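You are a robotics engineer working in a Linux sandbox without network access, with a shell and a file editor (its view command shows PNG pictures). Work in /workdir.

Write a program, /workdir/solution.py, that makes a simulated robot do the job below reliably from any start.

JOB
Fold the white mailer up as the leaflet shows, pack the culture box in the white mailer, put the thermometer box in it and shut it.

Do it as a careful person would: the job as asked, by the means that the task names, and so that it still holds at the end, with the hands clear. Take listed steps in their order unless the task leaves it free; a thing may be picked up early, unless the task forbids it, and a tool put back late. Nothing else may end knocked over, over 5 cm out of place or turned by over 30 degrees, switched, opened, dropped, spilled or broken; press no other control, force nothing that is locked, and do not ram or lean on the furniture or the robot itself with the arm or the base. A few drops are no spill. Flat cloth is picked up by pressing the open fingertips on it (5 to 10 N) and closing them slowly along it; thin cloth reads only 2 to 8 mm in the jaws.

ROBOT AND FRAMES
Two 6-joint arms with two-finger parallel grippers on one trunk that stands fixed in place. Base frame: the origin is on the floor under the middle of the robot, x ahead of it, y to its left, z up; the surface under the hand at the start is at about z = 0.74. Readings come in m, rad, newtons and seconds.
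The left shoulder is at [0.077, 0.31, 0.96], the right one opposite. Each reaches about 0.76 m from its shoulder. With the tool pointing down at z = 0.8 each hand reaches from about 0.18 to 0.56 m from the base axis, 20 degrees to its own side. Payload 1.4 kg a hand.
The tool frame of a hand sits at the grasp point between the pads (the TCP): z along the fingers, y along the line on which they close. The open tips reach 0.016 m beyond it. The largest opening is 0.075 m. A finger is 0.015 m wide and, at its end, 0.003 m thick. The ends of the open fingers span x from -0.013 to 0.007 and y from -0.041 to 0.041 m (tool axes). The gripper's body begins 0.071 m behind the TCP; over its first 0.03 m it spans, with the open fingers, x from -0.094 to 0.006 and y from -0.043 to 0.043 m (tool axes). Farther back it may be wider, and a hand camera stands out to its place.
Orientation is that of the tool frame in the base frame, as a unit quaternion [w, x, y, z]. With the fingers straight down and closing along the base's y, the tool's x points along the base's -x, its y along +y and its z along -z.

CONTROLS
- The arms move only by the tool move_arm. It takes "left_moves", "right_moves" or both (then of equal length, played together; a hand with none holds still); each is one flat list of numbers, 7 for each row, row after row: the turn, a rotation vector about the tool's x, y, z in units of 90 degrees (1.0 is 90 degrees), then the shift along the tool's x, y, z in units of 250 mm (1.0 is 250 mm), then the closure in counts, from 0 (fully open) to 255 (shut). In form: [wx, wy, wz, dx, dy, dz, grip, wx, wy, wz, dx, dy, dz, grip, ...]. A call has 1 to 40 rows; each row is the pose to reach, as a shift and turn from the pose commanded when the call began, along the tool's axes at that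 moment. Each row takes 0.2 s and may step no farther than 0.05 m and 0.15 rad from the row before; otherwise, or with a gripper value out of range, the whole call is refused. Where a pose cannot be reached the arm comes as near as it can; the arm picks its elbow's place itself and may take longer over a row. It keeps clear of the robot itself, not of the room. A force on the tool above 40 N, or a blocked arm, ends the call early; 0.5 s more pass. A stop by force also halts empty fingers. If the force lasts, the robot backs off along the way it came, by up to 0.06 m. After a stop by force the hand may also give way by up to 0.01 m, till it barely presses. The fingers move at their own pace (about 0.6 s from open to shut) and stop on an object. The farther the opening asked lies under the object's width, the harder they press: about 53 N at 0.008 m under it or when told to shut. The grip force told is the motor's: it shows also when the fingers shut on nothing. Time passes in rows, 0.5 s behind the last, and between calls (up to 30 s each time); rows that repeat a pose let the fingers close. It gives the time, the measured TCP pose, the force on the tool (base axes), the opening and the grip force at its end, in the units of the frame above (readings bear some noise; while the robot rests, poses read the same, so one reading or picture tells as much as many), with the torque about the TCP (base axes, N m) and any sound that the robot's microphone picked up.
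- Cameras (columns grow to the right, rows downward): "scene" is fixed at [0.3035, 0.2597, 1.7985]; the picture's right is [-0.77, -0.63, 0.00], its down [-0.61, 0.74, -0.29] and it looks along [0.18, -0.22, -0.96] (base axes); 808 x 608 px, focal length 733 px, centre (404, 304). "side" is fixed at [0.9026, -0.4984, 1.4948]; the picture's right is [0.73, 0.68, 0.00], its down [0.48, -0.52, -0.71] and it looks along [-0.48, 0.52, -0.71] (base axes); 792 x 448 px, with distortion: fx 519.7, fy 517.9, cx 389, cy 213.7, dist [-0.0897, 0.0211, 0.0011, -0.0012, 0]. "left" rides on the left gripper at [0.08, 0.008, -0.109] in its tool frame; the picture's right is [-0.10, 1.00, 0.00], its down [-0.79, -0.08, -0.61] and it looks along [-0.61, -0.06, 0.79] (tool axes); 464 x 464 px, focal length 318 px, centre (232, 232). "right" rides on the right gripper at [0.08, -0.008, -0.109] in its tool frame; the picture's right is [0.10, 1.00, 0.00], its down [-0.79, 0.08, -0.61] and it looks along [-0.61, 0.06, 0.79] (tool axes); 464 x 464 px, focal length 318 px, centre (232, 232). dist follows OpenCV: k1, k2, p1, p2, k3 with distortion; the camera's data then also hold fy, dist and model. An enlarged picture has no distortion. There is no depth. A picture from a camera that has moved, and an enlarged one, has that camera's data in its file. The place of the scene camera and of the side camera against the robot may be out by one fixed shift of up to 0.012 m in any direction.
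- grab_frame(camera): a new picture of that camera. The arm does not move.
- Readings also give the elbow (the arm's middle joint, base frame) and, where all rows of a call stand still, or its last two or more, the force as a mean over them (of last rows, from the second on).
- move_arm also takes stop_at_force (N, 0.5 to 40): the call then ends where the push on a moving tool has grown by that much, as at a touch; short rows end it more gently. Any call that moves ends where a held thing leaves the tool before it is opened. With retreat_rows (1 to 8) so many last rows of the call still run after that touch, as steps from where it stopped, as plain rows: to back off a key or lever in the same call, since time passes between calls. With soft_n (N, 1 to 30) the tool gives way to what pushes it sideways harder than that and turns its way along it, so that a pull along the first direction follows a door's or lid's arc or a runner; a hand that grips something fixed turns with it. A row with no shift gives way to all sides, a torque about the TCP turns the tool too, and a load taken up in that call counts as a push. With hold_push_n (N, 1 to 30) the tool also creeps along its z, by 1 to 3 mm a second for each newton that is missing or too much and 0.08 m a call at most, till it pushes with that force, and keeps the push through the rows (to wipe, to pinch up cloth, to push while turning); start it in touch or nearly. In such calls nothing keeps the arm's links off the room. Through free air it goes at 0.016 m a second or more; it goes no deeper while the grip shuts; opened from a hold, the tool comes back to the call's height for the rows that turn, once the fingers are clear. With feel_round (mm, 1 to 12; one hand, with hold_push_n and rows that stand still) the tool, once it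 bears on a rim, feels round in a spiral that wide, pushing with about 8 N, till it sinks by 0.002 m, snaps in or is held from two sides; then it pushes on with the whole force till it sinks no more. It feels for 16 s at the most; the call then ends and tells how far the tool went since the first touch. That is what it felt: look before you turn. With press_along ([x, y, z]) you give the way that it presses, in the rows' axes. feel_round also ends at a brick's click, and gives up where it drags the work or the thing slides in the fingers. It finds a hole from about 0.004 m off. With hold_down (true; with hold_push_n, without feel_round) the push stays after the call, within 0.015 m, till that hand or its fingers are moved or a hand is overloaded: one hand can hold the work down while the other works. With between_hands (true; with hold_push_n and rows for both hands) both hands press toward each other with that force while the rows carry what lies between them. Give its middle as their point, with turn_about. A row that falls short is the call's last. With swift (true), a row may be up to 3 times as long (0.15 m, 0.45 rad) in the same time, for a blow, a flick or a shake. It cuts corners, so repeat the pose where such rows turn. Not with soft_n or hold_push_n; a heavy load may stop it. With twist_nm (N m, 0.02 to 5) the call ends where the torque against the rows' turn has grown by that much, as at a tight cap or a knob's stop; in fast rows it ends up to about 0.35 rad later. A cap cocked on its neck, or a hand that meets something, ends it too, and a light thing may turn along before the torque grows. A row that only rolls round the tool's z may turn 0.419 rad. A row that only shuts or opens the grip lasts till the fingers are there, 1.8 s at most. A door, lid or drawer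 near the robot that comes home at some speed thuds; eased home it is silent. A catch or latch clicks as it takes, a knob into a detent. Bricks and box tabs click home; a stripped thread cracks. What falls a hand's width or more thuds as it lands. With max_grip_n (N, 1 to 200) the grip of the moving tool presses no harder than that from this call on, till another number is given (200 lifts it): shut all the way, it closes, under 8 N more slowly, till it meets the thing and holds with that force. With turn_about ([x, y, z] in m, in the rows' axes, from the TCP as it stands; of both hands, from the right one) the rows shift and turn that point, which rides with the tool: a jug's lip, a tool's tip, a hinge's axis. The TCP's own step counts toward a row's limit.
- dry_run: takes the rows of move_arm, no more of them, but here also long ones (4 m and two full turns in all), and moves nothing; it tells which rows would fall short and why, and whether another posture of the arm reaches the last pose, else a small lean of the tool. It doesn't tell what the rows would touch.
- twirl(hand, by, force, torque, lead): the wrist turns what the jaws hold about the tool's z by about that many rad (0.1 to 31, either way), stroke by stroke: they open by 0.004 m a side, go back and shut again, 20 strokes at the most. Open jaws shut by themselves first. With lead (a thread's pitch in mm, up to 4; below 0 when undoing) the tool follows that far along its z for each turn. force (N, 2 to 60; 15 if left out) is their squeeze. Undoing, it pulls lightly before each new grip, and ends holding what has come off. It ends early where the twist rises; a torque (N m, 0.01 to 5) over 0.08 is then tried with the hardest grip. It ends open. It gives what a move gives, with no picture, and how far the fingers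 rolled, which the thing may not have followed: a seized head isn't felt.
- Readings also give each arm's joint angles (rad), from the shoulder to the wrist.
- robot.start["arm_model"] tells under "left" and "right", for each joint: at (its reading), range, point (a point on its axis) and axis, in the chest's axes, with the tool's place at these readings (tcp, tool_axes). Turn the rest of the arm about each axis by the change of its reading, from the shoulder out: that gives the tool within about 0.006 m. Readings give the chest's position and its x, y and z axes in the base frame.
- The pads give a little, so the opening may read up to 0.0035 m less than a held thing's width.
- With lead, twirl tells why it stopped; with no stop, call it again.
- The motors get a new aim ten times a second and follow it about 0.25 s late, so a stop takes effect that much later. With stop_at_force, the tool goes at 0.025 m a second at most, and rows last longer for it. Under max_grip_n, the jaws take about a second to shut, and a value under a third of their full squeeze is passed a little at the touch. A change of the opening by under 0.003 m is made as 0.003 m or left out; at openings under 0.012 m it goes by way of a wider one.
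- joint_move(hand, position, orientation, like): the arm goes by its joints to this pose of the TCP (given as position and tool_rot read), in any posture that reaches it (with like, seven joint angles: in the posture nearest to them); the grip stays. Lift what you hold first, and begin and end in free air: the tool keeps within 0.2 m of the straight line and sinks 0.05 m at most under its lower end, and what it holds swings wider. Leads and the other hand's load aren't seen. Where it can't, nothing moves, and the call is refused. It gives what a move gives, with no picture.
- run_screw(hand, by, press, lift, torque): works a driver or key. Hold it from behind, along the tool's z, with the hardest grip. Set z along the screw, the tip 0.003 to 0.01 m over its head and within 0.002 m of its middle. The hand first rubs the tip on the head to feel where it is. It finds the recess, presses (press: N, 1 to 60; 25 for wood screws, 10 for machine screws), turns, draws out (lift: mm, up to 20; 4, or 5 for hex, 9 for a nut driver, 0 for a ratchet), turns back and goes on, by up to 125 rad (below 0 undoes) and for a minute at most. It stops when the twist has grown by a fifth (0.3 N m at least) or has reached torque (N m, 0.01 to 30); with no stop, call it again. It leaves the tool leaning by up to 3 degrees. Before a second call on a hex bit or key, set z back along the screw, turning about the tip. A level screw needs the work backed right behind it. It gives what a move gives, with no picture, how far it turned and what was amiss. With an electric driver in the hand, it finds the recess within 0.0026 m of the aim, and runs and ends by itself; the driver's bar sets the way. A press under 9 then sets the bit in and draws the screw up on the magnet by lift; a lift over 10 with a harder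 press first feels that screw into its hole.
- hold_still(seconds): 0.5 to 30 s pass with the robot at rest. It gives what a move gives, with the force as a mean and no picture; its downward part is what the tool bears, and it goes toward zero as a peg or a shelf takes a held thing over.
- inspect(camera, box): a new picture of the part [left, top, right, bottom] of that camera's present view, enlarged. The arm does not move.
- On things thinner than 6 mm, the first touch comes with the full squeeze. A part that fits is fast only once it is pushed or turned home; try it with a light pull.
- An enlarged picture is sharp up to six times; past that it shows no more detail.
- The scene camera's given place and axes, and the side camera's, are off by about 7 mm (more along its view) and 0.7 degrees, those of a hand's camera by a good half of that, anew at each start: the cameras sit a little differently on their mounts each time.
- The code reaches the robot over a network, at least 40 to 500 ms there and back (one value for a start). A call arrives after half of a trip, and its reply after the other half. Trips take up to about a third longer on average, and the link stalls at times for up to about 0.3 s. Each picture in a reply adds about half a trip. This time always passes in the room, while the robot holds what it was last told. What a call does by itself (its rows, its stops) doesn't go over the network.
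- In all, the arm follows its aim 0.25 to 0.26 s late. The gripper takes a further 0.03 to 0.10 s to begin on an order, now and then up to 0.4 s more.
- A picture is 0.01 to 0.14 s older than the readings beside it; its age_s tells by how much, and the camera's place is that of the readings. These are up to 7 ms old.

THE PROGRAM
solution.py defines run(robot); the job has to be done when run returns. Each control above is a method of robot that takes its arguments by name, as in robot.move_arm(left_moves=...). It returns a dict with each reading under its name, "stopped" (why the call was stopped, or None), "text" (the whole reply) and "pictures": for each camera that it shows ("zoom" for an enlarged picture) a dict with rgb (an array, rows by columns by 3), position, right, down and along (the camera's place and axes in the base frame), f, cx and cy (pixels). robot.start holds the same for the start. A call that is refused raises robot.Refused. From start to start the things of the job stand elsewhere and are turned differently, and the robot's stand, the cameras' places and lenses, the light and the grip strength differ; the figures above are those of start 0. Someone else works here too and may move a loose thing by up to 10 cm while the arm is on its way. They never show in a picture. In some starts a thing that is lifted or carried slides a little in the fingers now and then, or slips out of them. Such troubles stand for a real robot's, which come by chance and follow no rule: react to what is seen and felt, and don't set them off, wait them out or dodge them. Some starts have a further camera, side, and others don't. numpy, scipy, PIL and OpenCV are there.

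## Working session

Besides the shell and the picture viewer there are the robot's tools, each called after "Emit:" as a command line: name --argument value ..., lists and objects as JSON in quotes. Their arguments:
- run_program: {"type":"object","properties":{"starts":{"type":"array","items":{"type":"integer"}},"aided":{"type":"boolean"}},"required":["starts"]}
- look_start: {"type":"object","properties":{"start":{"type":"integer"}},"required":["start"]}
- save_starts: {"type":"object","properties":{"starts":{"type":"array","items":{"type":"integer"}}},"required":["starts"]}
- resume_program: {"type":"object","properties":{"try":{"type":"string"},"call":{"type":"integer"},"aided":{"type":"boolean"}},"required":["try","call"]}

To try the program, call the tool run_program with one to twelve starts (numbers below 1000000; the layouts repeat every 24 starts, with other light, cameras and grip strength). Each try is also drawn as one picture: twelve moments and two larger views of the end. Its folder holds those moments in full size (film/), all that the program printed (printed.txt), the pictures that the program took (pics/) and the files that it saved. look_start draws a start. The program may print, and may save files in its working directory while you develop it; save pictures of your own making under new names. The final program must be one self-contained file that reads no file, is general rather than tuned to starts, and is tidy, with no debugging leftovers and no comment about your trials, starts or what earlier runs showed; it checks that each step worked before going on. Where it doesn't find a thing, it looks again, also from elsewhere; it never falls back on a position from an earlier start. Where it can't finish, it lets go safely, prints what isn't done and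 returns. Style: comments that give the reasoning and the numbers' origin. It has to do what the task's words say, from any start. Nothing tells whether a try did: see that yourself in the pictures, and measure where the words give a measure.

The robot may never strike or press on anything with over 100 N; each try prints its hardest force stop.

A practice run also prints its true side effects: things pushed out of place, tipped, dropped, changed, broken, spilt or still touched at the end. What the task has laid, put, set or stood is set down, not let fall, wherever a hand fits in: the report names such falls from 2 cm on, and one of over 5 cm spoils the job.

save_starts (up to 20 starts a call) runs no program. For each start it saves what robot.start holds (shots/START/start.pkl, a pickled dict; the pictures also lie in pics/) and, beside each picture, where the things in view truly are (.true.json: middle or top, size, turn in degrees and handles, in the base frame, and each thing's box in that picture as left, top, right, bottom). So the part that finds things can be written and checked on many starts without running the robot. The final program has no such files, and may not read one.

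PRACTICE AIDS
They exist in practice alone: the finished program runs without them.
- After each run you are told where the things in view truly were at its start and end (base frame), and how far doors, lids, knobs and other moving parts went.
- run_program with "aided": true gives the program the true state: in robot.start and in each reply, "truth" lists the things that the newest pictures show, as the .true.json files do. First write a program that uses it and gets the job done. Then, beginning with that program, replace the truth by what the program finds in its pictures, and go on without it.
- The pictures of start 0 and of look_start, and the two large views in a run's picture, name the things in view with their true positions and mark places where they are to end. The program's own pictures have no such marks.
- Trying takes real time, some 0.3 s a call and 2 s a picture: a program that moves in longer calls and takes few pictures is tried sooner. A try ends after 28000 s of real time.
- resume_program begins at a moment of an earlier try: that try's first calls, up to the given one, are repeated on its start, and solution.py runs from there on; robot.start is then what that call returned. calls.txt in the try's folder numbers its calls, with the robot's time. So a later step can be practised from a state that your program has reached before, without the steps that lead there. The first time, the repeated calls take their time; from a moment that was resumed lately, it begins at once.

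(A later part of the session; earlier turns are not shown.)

View /workdir/v/a.png

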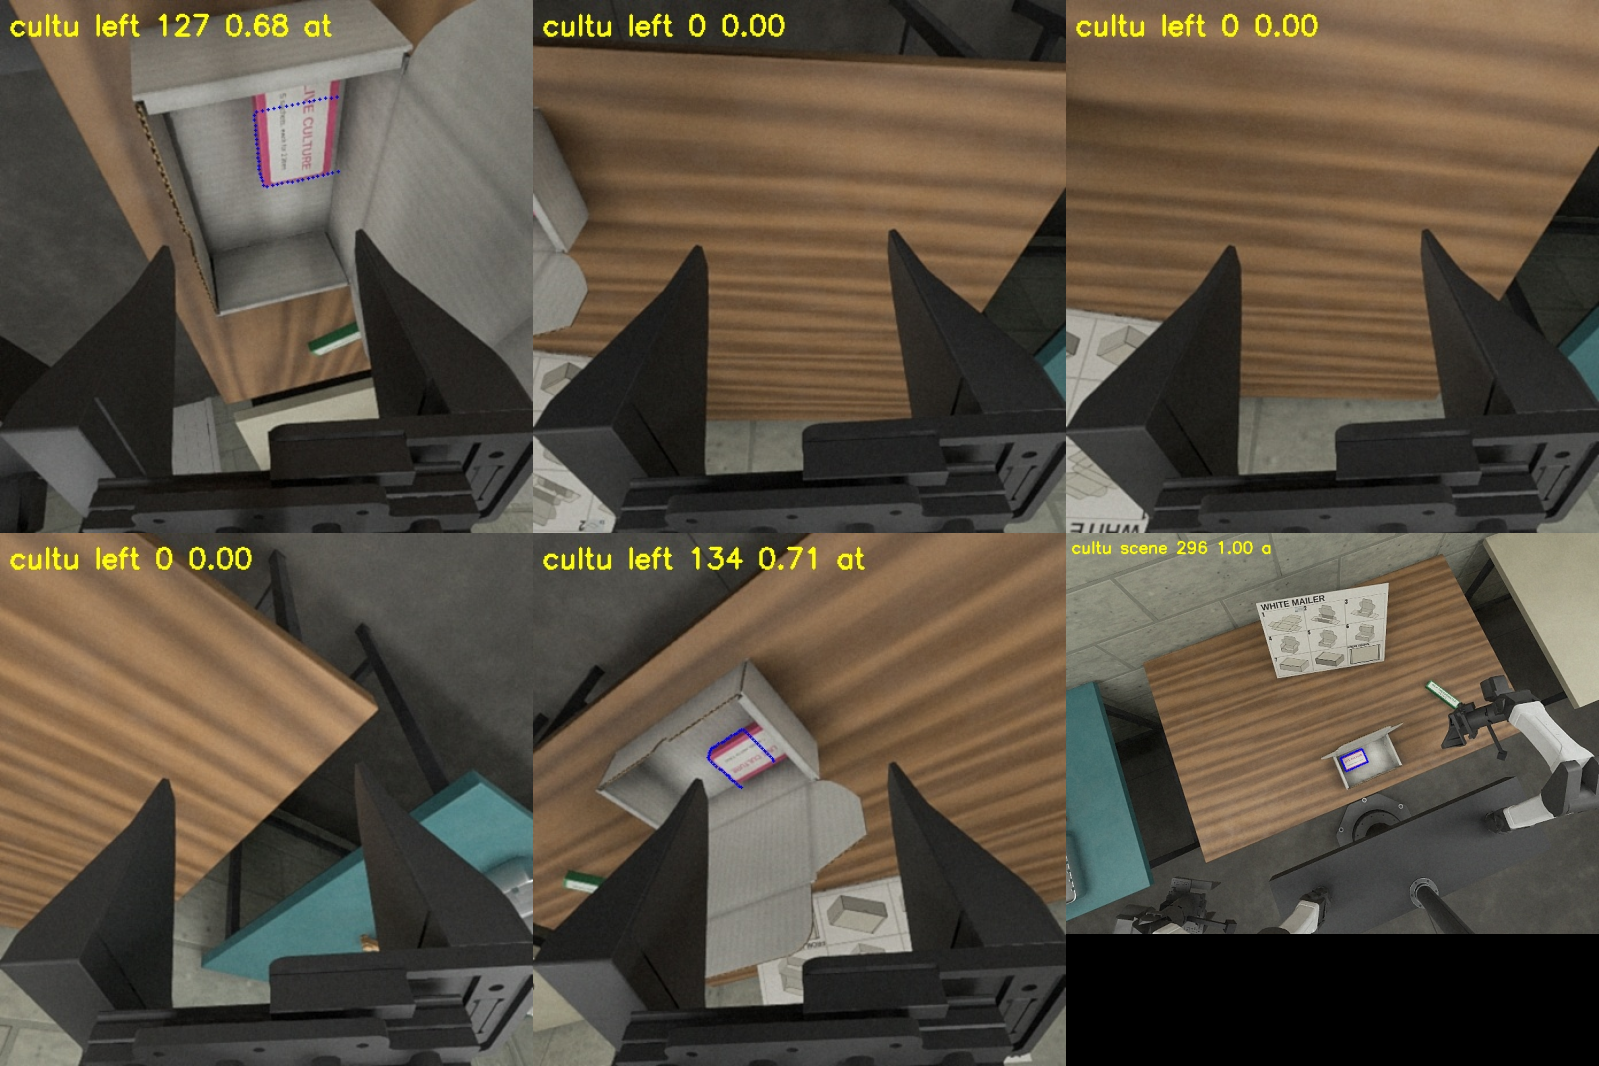

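```bash
cd /workdir && for s in 104 122; do grep -E 'fold_tuck2[57]' runs/089_start$s/trace.txt | sed -E 's/ l\[[^|]*\|/ |/' | cut -c1-150; echo; done; grep shut_lid runs/089_start122/trace.txt | sed -E 's/ l\[[^|]*\|/ |/' | cut -c1-150 | tail -22; cat tools/k5.py
```

```text
619 fold_tuck25 r[-12,76,225] m[0,-1,-3] p[-0,-0,0] F[-1,3,0] w0/43 | 
620 fold_tuck25 r[-13,66,232] m[-1,0,1] p[0,-1,0] F[-1,5,2] w0/43 | tuck=3
621 fold_tuck25 r[-13,52,230] m[-1,-4,-1] p[0,-4,-1] F[1,5,2] w0/44 | lid=2 tuck=11 X=391
622 fold_tuck25 r[-13,45,228] m[-1,-1,-2] p[0,-4,-2] F[0,5,1] w6/0 | tuck=18 X=393
623 fold_tuck25 r[-14,38,225] m[-2,1,-0] p[1,-4,-2] F[0,0,2] w21/0 | lid=4 tuck=22 Y=-9 yaw=-95
624 fold_tuck25 r[-14,34,222] m[-2,5,3] p[1,-4,-3] F[0,1,4] w38/0 | tuck=27
625 fold_tuck25 r[-14,32,221] m[-2,3,2] p[2,-4,-3] F[0,1,3] w38/0 | tuck=29
626 fold_tuck25 r[-13,22,211] m[-1,0,1] p[2,-4,-4] F[0,2,5] w50/0 | tuck=51
627 fold_tuck25 r[-10,18,193] m[2,0,-6] p[2,-3,-5] F[-1,1,5] w54/0 | tuck=80
628 fold_tuck25 r[-10,18,182] m[2,1,-6] p[2,-2,-5] F[-1,2,6] w58/0 | tuck=96
629 fold_tuck25 r[-5,13,166] m[7,-5,-11] p[2,-1,-4] F[1,-1,4] w55/0 | lid=2 tuck=113 X=396 yaw=-93
630 fold_tuck25 r[-3,14,161] m[9,-9,-8] p[2,-0,-3] F[-1,-0,5] w52/0 | tuck=118
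631 fold_tuck25 r[-2,18,155] m[10,-7,-10] p[1,1,-3] F[0,-3,3] w49/1 | tuck=126
632 fold_tuck25 r[-3,19,155] m[9,-7,-9] p[-0,2,-2] F[1,-3,2] w49/1 | 
633 fold_tuck27 r[-13,29,216] m[-1,-1,-1] p[0,0,0] F[-0,-2,-0] w51/0 | tuck=71

496 fold_tuck25 r[-10,76,228] m[2,0,-0] p[0,-0,0] F[-1,4,0] w0/39 | 
497 fold_tuck25 r[-11,67,231] m[1,3,0] p[-0,-1,-0] F[-0,5,2] w0/40 | tuck=3
498 fold_tuck25 r[-11,52,230] m[1,-3,-1] p[-0,-4,-1] F[0,6,1] w0/39 | lid=2 tuck=13 yaw=-94
499 fold_tuck25 r[-12,40,225] m[0,-5,-4] p[-1,-4,-2] F[3,2,2] w6/0 | tuck=24
500 fold_tuck25 r[-12,38,224] m[-0,2,-0] p[-1,-3,-3] F[2,0,2] w20/0 | yaw=-96
501 fold_tuck25 r[-13,37,221] m[-1,9,3] p[-1,-3,-3] F[2,0,4] w39/0 | wL=2
502 fold_tuck25 r[-13,36,221] m[-1,9,3] p[-0,-4,-3] F[1,2,2] w39/0 | 
503 fold_tuck25 r[-13,34,220] m[-1,7,1] p[0,-5,-3] F[1,2,3] w39/0 | tuck=26
504 fold_tuck25 r[-12,21,209] m[0,1,-1] p[1,-5,-4] F[1,3,5] w50/0 | lid=4 tuck=53
505 fold_tuck25 r[-12,12,192] m[-0,-4,-7] p[1,-4,-5] F[0,2,5] w52/0 | tuck=81
506 fold_tuck25 r[-11,13,182] m[1,-2,-5] p[1,-2,-5] F[2,-3,4] w58/0 | tuck=97
507 fold_tuck25 r[-2,6,161] m[10,-11,-16] p[1,-1,-4] F[-0,-2,4] w54/11 | lid=0 tuck=113 X=397 Y=-5 yaw=-94
508 fold_tuck25 r[-2,10,158] m[10,-12,-11] p[1,0,-3] F[-0,-3,4] w52/8 | tuck=118
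510 fold_tuck25 r[-2,14,151] m[10,-11,-13] p[-0,1,-2] F[1,-3,2] w49/1 | tuck=125
511 fold_tuck25 r[-2,14,151] m[10,-10,-13] p[-1,2,-1] F[2,-4,2] w49/1 | 
512 fold_tuck27 r[-0,12,182] m[12,-17,-35] p[0,0,0] F[0,-6,-8] w56/39 | back=90 lid=-3 tuck=104 wL=-1 X=392 Y=-16 yaw=-92 tilt=3

583 shut_lid74 | 
584 shut_lid75 | 
585 shut_lid76 | 
586 shut_lid81 r[26,74,223] m[-1,-1,1] p[0,0,0] F[2,-3,-1] w75/0 | 
587 shut_lid82 r[-4,77,160] m[1,2,0] p[0,0,0] F[-0,1,2] w75/0 | 
588 shut_lid83 r[-2,53,158] m[3,2,-2] p[0,-1,-0] F[-1,4,1] w75/0 | lid=6
589 shut_lid83 r[-2,27,152] m[3,4,-1] p[-0,-2,-1] F[-1,6,2] w75/1 | back=91 lid=22
590 shut_lid83 r[-4,-2,136] m[1,-1,-2] p[-0,-3,-1] F[3,-1,-0] w75/1 | lid=42
591 shut_lid83 r[-5,-3,136] m[0,-2,-1] p[-0,-3,-1] F[3,1,1] w75/1 | 
592 shut_lid86 r[-3,1,136] m[2,0,2] p[-0,-1,-1] F[-2,3,1] w54/0 | lid=40
593 shut_lid86 r[-1,3,129] m[4,1,-2] p[-0,2,-3] F[-2,2,2] w47/0 | lid=44 tuck=98
594 shut_lid86 r[0,-3,121] m[5,-1,-3] p[-1,3,-3] F[-1,-1,3] w40/1 | lid=50 tuck=113
595 shut_lid86 r[-1,-11,109] m[4,3,1] p[-1,4,-3] F[-1,-1,2] w39/1 | lid=59 tuck=118
596 shut_lid86 r[-1,-16,98] m[4,5,2] p[-2,4,-3] F[2,-3,5] w39/2 | lid=67
598 shut_lid86 r[-4,-19,93] m[1,5,3] p[-2,3,-3] F[1,-2,4] w39/3 | lid=71
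599 shut_lid86 r[-4,-19,92] m[1,5,2] p[-2,2,-3] F[2,-0,3] w39/4 | 
600 shut_lid95 r[-3,-27,85] m[2,1,-4] p[0,-1,-3] F[2,-1,2] w75/0 | lid=79 tuck=99
601 shut_lid95 r[3,-43,65] m[8,-3,-8] p[0,-1,-3] F[1,1,2] w75/0 | lid=91 tuck=89
602 shut_lid95 r[3,-44,63] m[8,-2,-2] p[0,-1,-3] F[2,0,12] w75/0 | 
603 shut_lid95 r[3,-43,63] m[8,-1,-1] p[-1,-1,-4] F[3,-1,11] w75/0 | 
604 shut_lid97 r[3,-43,62] m[8,-2,-2] p[0,0,-10] F[1,-1,16] w75/0 | 
605 shut_lid99 r[-1,-39,87] m[4,3,-2] p[0,0,0] F[-1,1,-2] w75/0 | beL=91
import sys; sys.path.insert(0,'/workdir/src'); sys.path.insert(0,'/workdir')
from plan import *
import collections
class F(X):
    def follow(j,rest=1,**paths):
        f=sys._getframe(1); names=[]
        while f and f.f_code.co_name!='<module>':
            if f.f_code.co_name not in('follow','go','arrive','travel','sweep','<lambda>'): names.append(f.f_code.co_name)
            f=f.f_back
        for h,p in paths.items():
            a=j.arms[h]; key='.'.join(names[::-1][1:3])+' '+h[0]
            for aim in p[::2]+p[-1:]:
                q,m=a.motor_angles(aim.t); lim=np.minimum(q-Q_MIN,Q_MAX-q); who=str(lim.argmin()+1) if lim.min()<m+.03 else 'e'
                T[key][col]=min(T[key].get(col,(9,'')),(m,who))
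            a.goal=p[-1].towards(p[-1],0); a.q=a.motor_angles(a.goal.t)[0]; a.opening=max(a.goal.gap,abs(a.goal.y)/.522)
    def flush(j,l=''): pass
T=collections.defaultdict(dict)
cols=[(.33,0,0),(.345,0,0),(.36,0,0),(.375,0,0),(.39,0,0),(.405,0,0),(.42,0,0),(.375,.03,0),(.375,-.03,0),(.375,0,6),(.375,0,-6)]
def chain(j):
    j.raise_front(); j.lift_lid(); j.raise_back(); j.angles.update(ang(fe=-40,be=-15)); j.fold_ears(1); j.fold_ears(-1)
    for s in (1,-1): j.fold_side(s); j.expect_side(s,LATCHED,FIRM)
    j.boxes={CULTURE:pose(turn(EZ,D(151)),[.42,.42,.749]),THERMOMETER:pose(turn(EZ,D(180)),[.4,-.4,.749])}
    try:
        j.pack(CULTURE); j.boxes[CULTURE]=j.berth(CULTURE,-1,30,29,3); j.pack(THERMOMETER)
    except Trouble as t: print(col,t)
    j.fold_tuck(); j.fold_wing(1); j.fold_wing(-1); j.shut_lid()
for col in cols:
    j=fake(col[0],col[1],-90+col[2]); j.__class__=F; chain(j)
print(' '*28,*[f'{c[0]*1000:.0f},{c[1]*1000:.0f},{c[2]}'.rjust(8) for c in cols])
for k,v in T.items():
    if min(m for m,_ in v.values())<.12: print(k.ljust(28),*[(f'{v[c][0]:.2f}{v[c][1]}' if c in v and v[c][0]<.2 else '').rjust(8) for c in cols])
```

```bash
cd /workdir && ls && wc -l src/*.py
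```

```text
bak
build.py
geo0.py
geo1.py
mkdev.sh
mont.py
pics
runs
shots
sn.py
solution.py
src
src_bak060
start0
tools
v
   139 src/a_base.py
   133 src/b_model.py
   224 src/c_see.py
   154 src/c_shape.py
   148 src/c_things.py
    85 src/clear.py
   343 src/d_rig.py
    45 src/dev.py
    41 src/dev0.py
   161 src/e_survey.py
   226 src/f_moves.py
   254 src/g_fold.py
   103 src/h_lid.py
    96 src/i_plan.py
   251 src/j_pack.py
   106 src/k_push.py
    13 src/kin0.py
   150 src/l_job.py
   115 src/plan.py
    10 src/t_blank.py
    22 src/t_cal.py
    32 src/t_cal2.py
    57 src/t_fing.py
     9 src/t_fr.py
    17 src/t_fr2.py
    18 src/t_grip.py
    12 src/t_kin.py
    15 src/t_shape.py
     5 src/t_util.py
   155 src/x.py
  3139 total
```

```bash
cd /workdir && cat build.py && cat mkdev.sh && cat solution.py | head -50
```

```text
"""python build.py [out]: joins src/ into one file without the development hooks"""
import re,sys
MODS='a_base b_model c_see c_shape c_things d_rig e_survey f_moves g_fold h_lid i_plan j_pack k_push l_job'.split()
parts=[]
for m in MODS:
    s=open(f'/workdir/src/{m}.py').read()
    s=re.sub(r'^from [a-z]_\w+ import \*\n','',s,flags=re.M)
    s=re.sub(r'^ +self\.(rep|trace|peek|trace_box|trace_calibration)\(.*\n','',s,flags=re.M)
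    s=re.sub(r'^ +self\.expected = .*\n','',s,flags=re.M)
    s=s.replace(' or self.fake','')
    s=s.replace('aims[-1].angles, aims[-1].axes = angles, ','aims[-1].axes = ').replace('aim.angles, aim.axes = angles, ','aim.axes = ')
    parts.append(s.strip('\n'))
out='\n\n\n'.join(parts)+'\n'
assert not re.search(r'fake|\.rep\(|trace|peek',out.replace('np.trace','').replace('traced','')),re.findall(r'.*(?:fake|\.rep\(|trace|peek).*',out)
compile(out,'solution.py','exec')
open(sys.argv[1] if sys.argv[1:] else '/workdir/solution.py','w').write(out); print(len(out.splitlines()),'lines')
#!/bin/bash
# mkdev.sh                 -> whole chain ; mkdev.sh RUN CK [LAST] -> resume (CK = stage key or Lnn = after look nn)
if [ -z "$1" ] || [ "$1" = - ]; then body="stages(fresh(robot),None,'${2:-shut}')"
elif [[ "$2" == L* ]]; then body="j=load(robot,'$1','$2'); stages(j,'>'+j.stage_key,'${3:-shut}')"
else body="stages(load(robot,'$1','$2'),'$2','${3:-shut}')"; fi
printf "import sys; sys.path.insert(0,'/workdir/src')\nfrom x import *\ndef run(robot):\n    $body\n" > /workdir/solution.py
import sys; sys.path.insert(0,'/workdir/src')
from x import *
def run(robot):
    stages(fresh(robot),None,'shut')
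```

```bash
cd /workdir/src && cat a_base.py b_model.py
```

```text
import copy
import re

import cv2
import numpy as np
from scipy.optimize import least_squares
from scipy.spatial.transform import Rotation

HANDS = ("left", "right")
SIDE = {"left": 1.0, "right": -1.0}
OTHER = {"left": "right", "right": "left"}
EX, EY, EZ = np.eye(3)
TABLE = 0.74


def unit(v):
    v = np.asarray(v, float)
    return v / np.linalg.norm(v)


def turn(axis, angle):
    """Rotation matrix about a unit axis."""
    x, y, z = axis
    k = np.array([[0, -z, y], [z, 0, -x], [-y, x, 0]], float)
    return np.eye(3) + np.sin(angle) * k + (1 - np.cos(angle)) * (k @ k)


def rotmat(v):
    a = np.linalg.norm(v)
    return turn(np.asarray(v) / a, a) if a > 1e-12 else np.eye(3)


def rotvec(r):
    return Rotation.from_matrix(r).as_rotvec()


def pose(r=None, p=None):
    t = np.eye(4)
    if r is not None:
        t[:3, :3] = r
    if p is not None:
        t[:3, 3] = p
    return t


def inv(t):
    return pose(t[:3, :3].T, -t[:3, :3].T @ t[:3, 3])


def apply(t, p):
    return np.asarray(p, float) @ t[:3, :3].T + t[:3, 3]


def twist(v):
    """Pose from six numbers: a rotation vector and a shift."""
    return pose(rotmat(v[:3]), v[3:6])


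def about(point, axis, angle):
    r = turn(axis, angle)
    return pose(r, np.asarray(point, float) - r @ point)


def frame(z, x):
    """Tool axes with the fingers along z and the camera's side towards x."""
    z = unit(z)
    x = unit(np.asarray(x, float) - z * np.dot(x, z))
    return np.stack([x, np.cross(z, x), z], 1)


def blend(a, b, s):
    r = a[:3, :3] @ rotmat(s * rotvec(a[:3, :3].T @ b[:3, :3]))
    return pose(r, a[:3, 3] + s * (b[:3, 3] - a[:3, 3]))


def apart(a, b):
    """Distance and angle between two poses."""
    c = (np.trace(a[:3, :3].T @ b[:3, :3]) - 1) / 2
    return np.linalg.norm(a[:3, 3] - b[:3, 3]), np.arccos(np.clip(c, -1, 1))


def wrap(a):
    return (a + np.pi) % (2 * np.pi) - np.pi


# ---------------------------------------------------------------- the arms
# The links are those of robot.start["arm_model"], turned to the joint angles
# Q_REF: upper arm upright, forearm level, fingers straight down.
Q_REF = np.array([0, 0, np.pi / 2, np.pi / 2, np.pi / 2, 0])
Q_MIN = np.array([-2.583, -1.536, 0.035, -1.536, 0.035, -2.059])
Q_MAX = np.array([3.019, 2.059, 3.054, 1.536, 3.107, 2.059])
R_DOWN = np.diag([-1.0, 1.0, -1.0])
WRIST_IN_TOOL = np.array([-0.044, 0.0, -0.1663])
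UPPER, FORE, FORE_BEND = 0.264, np.hypot(0.245, 0.06), np.arctan2(0.06, 0.245)


def joint_lines(hand):
    s = SIDE[hand]
    points = np.array([[0.06, 0.3 * s, 0.96], [0.08, 0.3 * s, 0.96], [0.08, 0.3 * s, 1.224],
                       [0.325, 0.3 * s, 1.284], [0.325, 0.3 * s, 1.21], [0.325, 0.3 * s, 1.21]])
    axes = np.array([-s * EZ, EY, EY, EY, s * EX, s * EZ])
    return points, axes


LINES = {hand: joint_lines(hand) for hand in HANDS}


def forward(hand, q):
    """Tool pose, and the joints' points and axes, at the joint angles q."""
    points, axes = LINES[hand]
    r, p = np.eye(3), np.zeros(3)
    pts, axs = np.zeros((6, 3)), np.zeros((6, 3))
    for i in range(6):
        pts[i], axs[i] = r @ points[i] + p, r @ axes[i]
        r = r @ turn(axes[i], q[i] - Q_REF[i])
        p = pts[i] - r @ points[i]
    r = r @ R_DOWN
    return pose(r, pts[5] - r @ WRIST_IN_TOOL), pts, axs


def inverse(hand, t):
    """Joint angles (elbow up) for a tool pose, and the least margin to a limit in rad."""
    s = SIDE[hand]
    w = apply(t, WRIST_IN_TOOL) - LINES[hand][0][0]
    yaw = np.arctan2(w[1], w[0])
    m = turn(EZ, -yaw) @ t[:3, :3] @ R_DOWN
    pitch = np.arctan2(m[0, 2], m[2, 2])
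    lean = -np.arcsin(np.clip(m[1, 2], -1, 1))
    roll = np.arctan2(m[1, 0], m[1, 1])
    x = np.hypot(w[0], w[1]) - 0.02 + 0.074 * np.sin(pitch)
    z = w[2] + 0.074 * np.cos(pitch)
    d = np.hypot(x, z)
    spare = UPPER + FORE - d
    d = np.clip(d, 0.02, UPPER + FORE - 1e-6)
    q2 = np.arctan2(x, z) - np.arccos((UPPER ** 2 + d * d - FORE ** 2) / (2 * UPPER * d))
    q3 = np.pi - np.arccos((UPPER ** 2 + FORE ** 2 - d * d) / (2 * UPPER * FORE)) + FORE_BEND
    q = np.array([-s * yaw, q2, q3, pitch - q2 - q3 + np.pi, s * lean + np.pi / 2, s * roll])
    # A stretched elbow counts as a limit too: 0.01 m of spare reach is worth 0.1 rad.
    return q, min((q - Q_MIN).min(), (Q_MAX - q).min(), 10 * spare)
from a_base import *


# -------------------------------------------------------------- the mailer
# Mailer frame: origin in the middle of the floor panel's underside, x along the
# floor, y towards the lid. The outline (mm) was traced from a rectified picture
# of the blank. Each panel is a stiff plate; its crease lies at half thickness.
BOARD = 0.003
FRONT_Y, SIDE_X, WALL = 0.0615, 0.1033, 0.063


def both_halves(half):
    """A polygon that is symmetric about x = 0, from its half at x > 0."""
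    return half + [(-x, y) for x, y in reversed(half)]


def make_panels():
    """name: (parent, point on the crease, crease axis, outline), all in the flat blank."""
    notch = [(11.1, -124.7), (9.8, -119.4), (5.9, -115.4), (1.5, -114.0)]
    table = {
        "floor": (None, (0, 0), EX, both_halves([(103.3, -61.5), (103.3, 61.5)])),
        "front": ("floor", (0, -61.5), -EX, both_halves(notch[::-1] + [(101, -124.7), (101, -61.5)])),
        "back": ("floor", (0, 61.5), EX, both_halves([(101, 61.5), (101, 125.5)])),
        "lid": ("back", (0, 124.5), EX, both_halves([(93, 124.5), (93, 245.5)])),
        "tuck": ("lid", (0, 244.1), EX, both_halves(
            [(87.6, 244.1), (87.7, 280), (86, 288.4), (81.3, 295.3), (74.2, 300.1), (66, 302)])),
    }
    ear = [(100, 65.1), (154, 65.1), (157.9, 69), (157.9, 106.8), (133, 120.6), (100, 122.6)]
    tab = [(234.9, 20.3), (238, 22.5), (238, 42.3), (234.9, 44.6), (234.9, 55.9), (173, 58.7)]
    wing = [(92.2, 128.2), (101.5, 129.3), (110.3, 133.4), (119.3, 140.3), (128.9, 150.7),
            (146.6, 178.5), (146.5, 219), (92.2, 238.6)]
    outer = [(103.3, 61.5), (109.7, 63.2), (167.5, 63.2)]
    for s in (1, -1):
        for name, parent, x, outline in [
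                ("outer", "floor", 103.3, outer + [(x, -y) for x, y in outer[::-1]]),
                ("top", ("outer", s), 166.3, [(166.3, 58.7), (173, 58.7), (173, -58.7), (166.3, -58.7)]),
                ("inner", ("top", s), 173.0, tab + [(x, -y) for x, y in tab[::-1]]),
                ("front ear", "front", 100.0, [(x, -y) for x, y in ear]),
                ("back ear", "back", 100.0, ear),
                ("wing", "lid", 92.2, wing)]:
            table[name, s] = (parent, (s * x, 0), -s * EY, [(s * x, y) for x, y in outline])
    panels = {}
    for name, (parent, point, axis, outline) in table.items():
        outline = np.array(outline, float) / 1000
        after = np.roll(outline, -1, 0)
        if np.sum(outline[:, 0] * after[:, 1] - outline[:, 1] * after[:, 0]) < 0:
            outline = outline[::-1]
        panels[name] = (parent, np.array([point[0] / 1000, point[1] / 1000, BOARD / 2]), axis, outline)
    return panels


PANELS = make_panels()
CREASES = [name for name in PANELS if name != "floor"]
SLOTS = [np.array([(x - 2.3, y + 13), (x + 2.3, y + 13), (x + 2.3, y - 13), (x - 2.3, y - 13)]) / 1000
         for x in (-97.2, 97.2) for y in (-32.5, 32.5)]


def panel_poses(base, angles):
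    """For each panel, the pose that takes points of the flat blank to their places."""
    poses = {"floor": base}
    for name in CREASES:
        parent, point, axis, _ = PANELS[name]
        a = angles.get(name, 0.0)
        poses[name] = poses[parent] @ about(point, axis, a) if a else poses[parent]
    return poses


def panel_corners(base, angles):
    return [apply(t, np.pad(PANELS[name][3], ((0, 0), (0, 1)))) for name, t in panel_poses(base, angles).items()]


def inside(outline, pts):
    """Which of the points (..., 2) lie inside a polygon."""
    x, y = pts[..., 0], pts[..., 1]
    result = np.zeros(x.shape, bool)
    for (x0, y0), (x1, y1) in zip(outline, np.roll(outline, -1, 0)):
        if y0 != y1:
            result ^= ((y0 > y) != (y1 > y)) & (x < x0 + (y - y0) * (x1 - x0) / (y1 - y0))
    return result


def along_outline(outline, step):
    """Evenly spread points on a polygon, with the outward normals."""
    pts, normals = [], []
    for a, b in zip(outline, np.roll(outline, -1, 0)):
        length = np.linalg.norm(b - a)
        if length < 0.004:
            continue
        n = max(1, int(round(length / step)))
        pts += [a + (b - a) * (i + 0.5) / n for i in range(n)]
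        normals += [np.array([b[1] - a[1], a[0] - b[0]]) / length] * n
    return np.array(pts), np.array(normals)


def blank_outline(step):
    """Points and outward normals on the rim of the flat blank's upper face, slots included."""
    found = [along_outline(p[3], step) for p in PANELS.values()] + [along_outline(s, step) for s in SLOTS]
    pts, normals = (np.concatenate(c) for c in zip(*found))
    free = np.ones(len(pts), bool)
    for p in PANELS.values():
        free &= ~inside(p[3], pts + 0.0035 * normals)
    for s in SLOTS:
        free |= inside(s, pts + 0.0035 * normals)
    pts, normals = pts[free], normals[free]
    return np.c_[pts, np.full(len(pts), BOARD)], np.c_[normals, np.zeros(len(pts))]


# --------------------------------------------------------------- the hands
TIP_Z, OPEN = 0.016, 0.075


def box_corners(xs, ys, zs):
    return np.array([(x, y, z) for x in xs for y in ys for z in zs], float)


def hand_parts(opening):
    """Convex pieces of a hand (tool frame), measured in pictures of it from three sides."""
    h = 500 * opening
    parts = []
    for s in (1, -1):
        # A finger is a wedge: (x from, x to, z, thickness) in mm.
        cuts = [(-6, 6.5, 16, 3), (-26, 6.5, -7, 7.5), (-66, 7, -42, 18), (-97, 7, -64, 24), (-97, 7, -73, 24)]
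        for pair in zip(cuts, cuts[1:]):
            parts.append(np.concatenate([box_corners((a, b), (s * h, s * (h + t)), (z,)) for a, b, z, t in pair]))
    parts.append(box_corners((-98, 8), (-max(49, h + 24), max(49, h + 24)), (-96, -71)))
    parts.append(box_corners((-92, -12), (-32, 32), (-150, -96)))
    parts.append(box_corners((-78, -10), (-38, 38), (-215, -150)))
    parts.append(box_corners((-14, 80), (-14, 14), (-128, -114)))
    parts.append(box_corners((72, 108), (-22, 22), (-140, -104)))
    return [p / 1000 for p in parts]


HAND_BODY = np.concatenate(hand_parts(OPEN))
```

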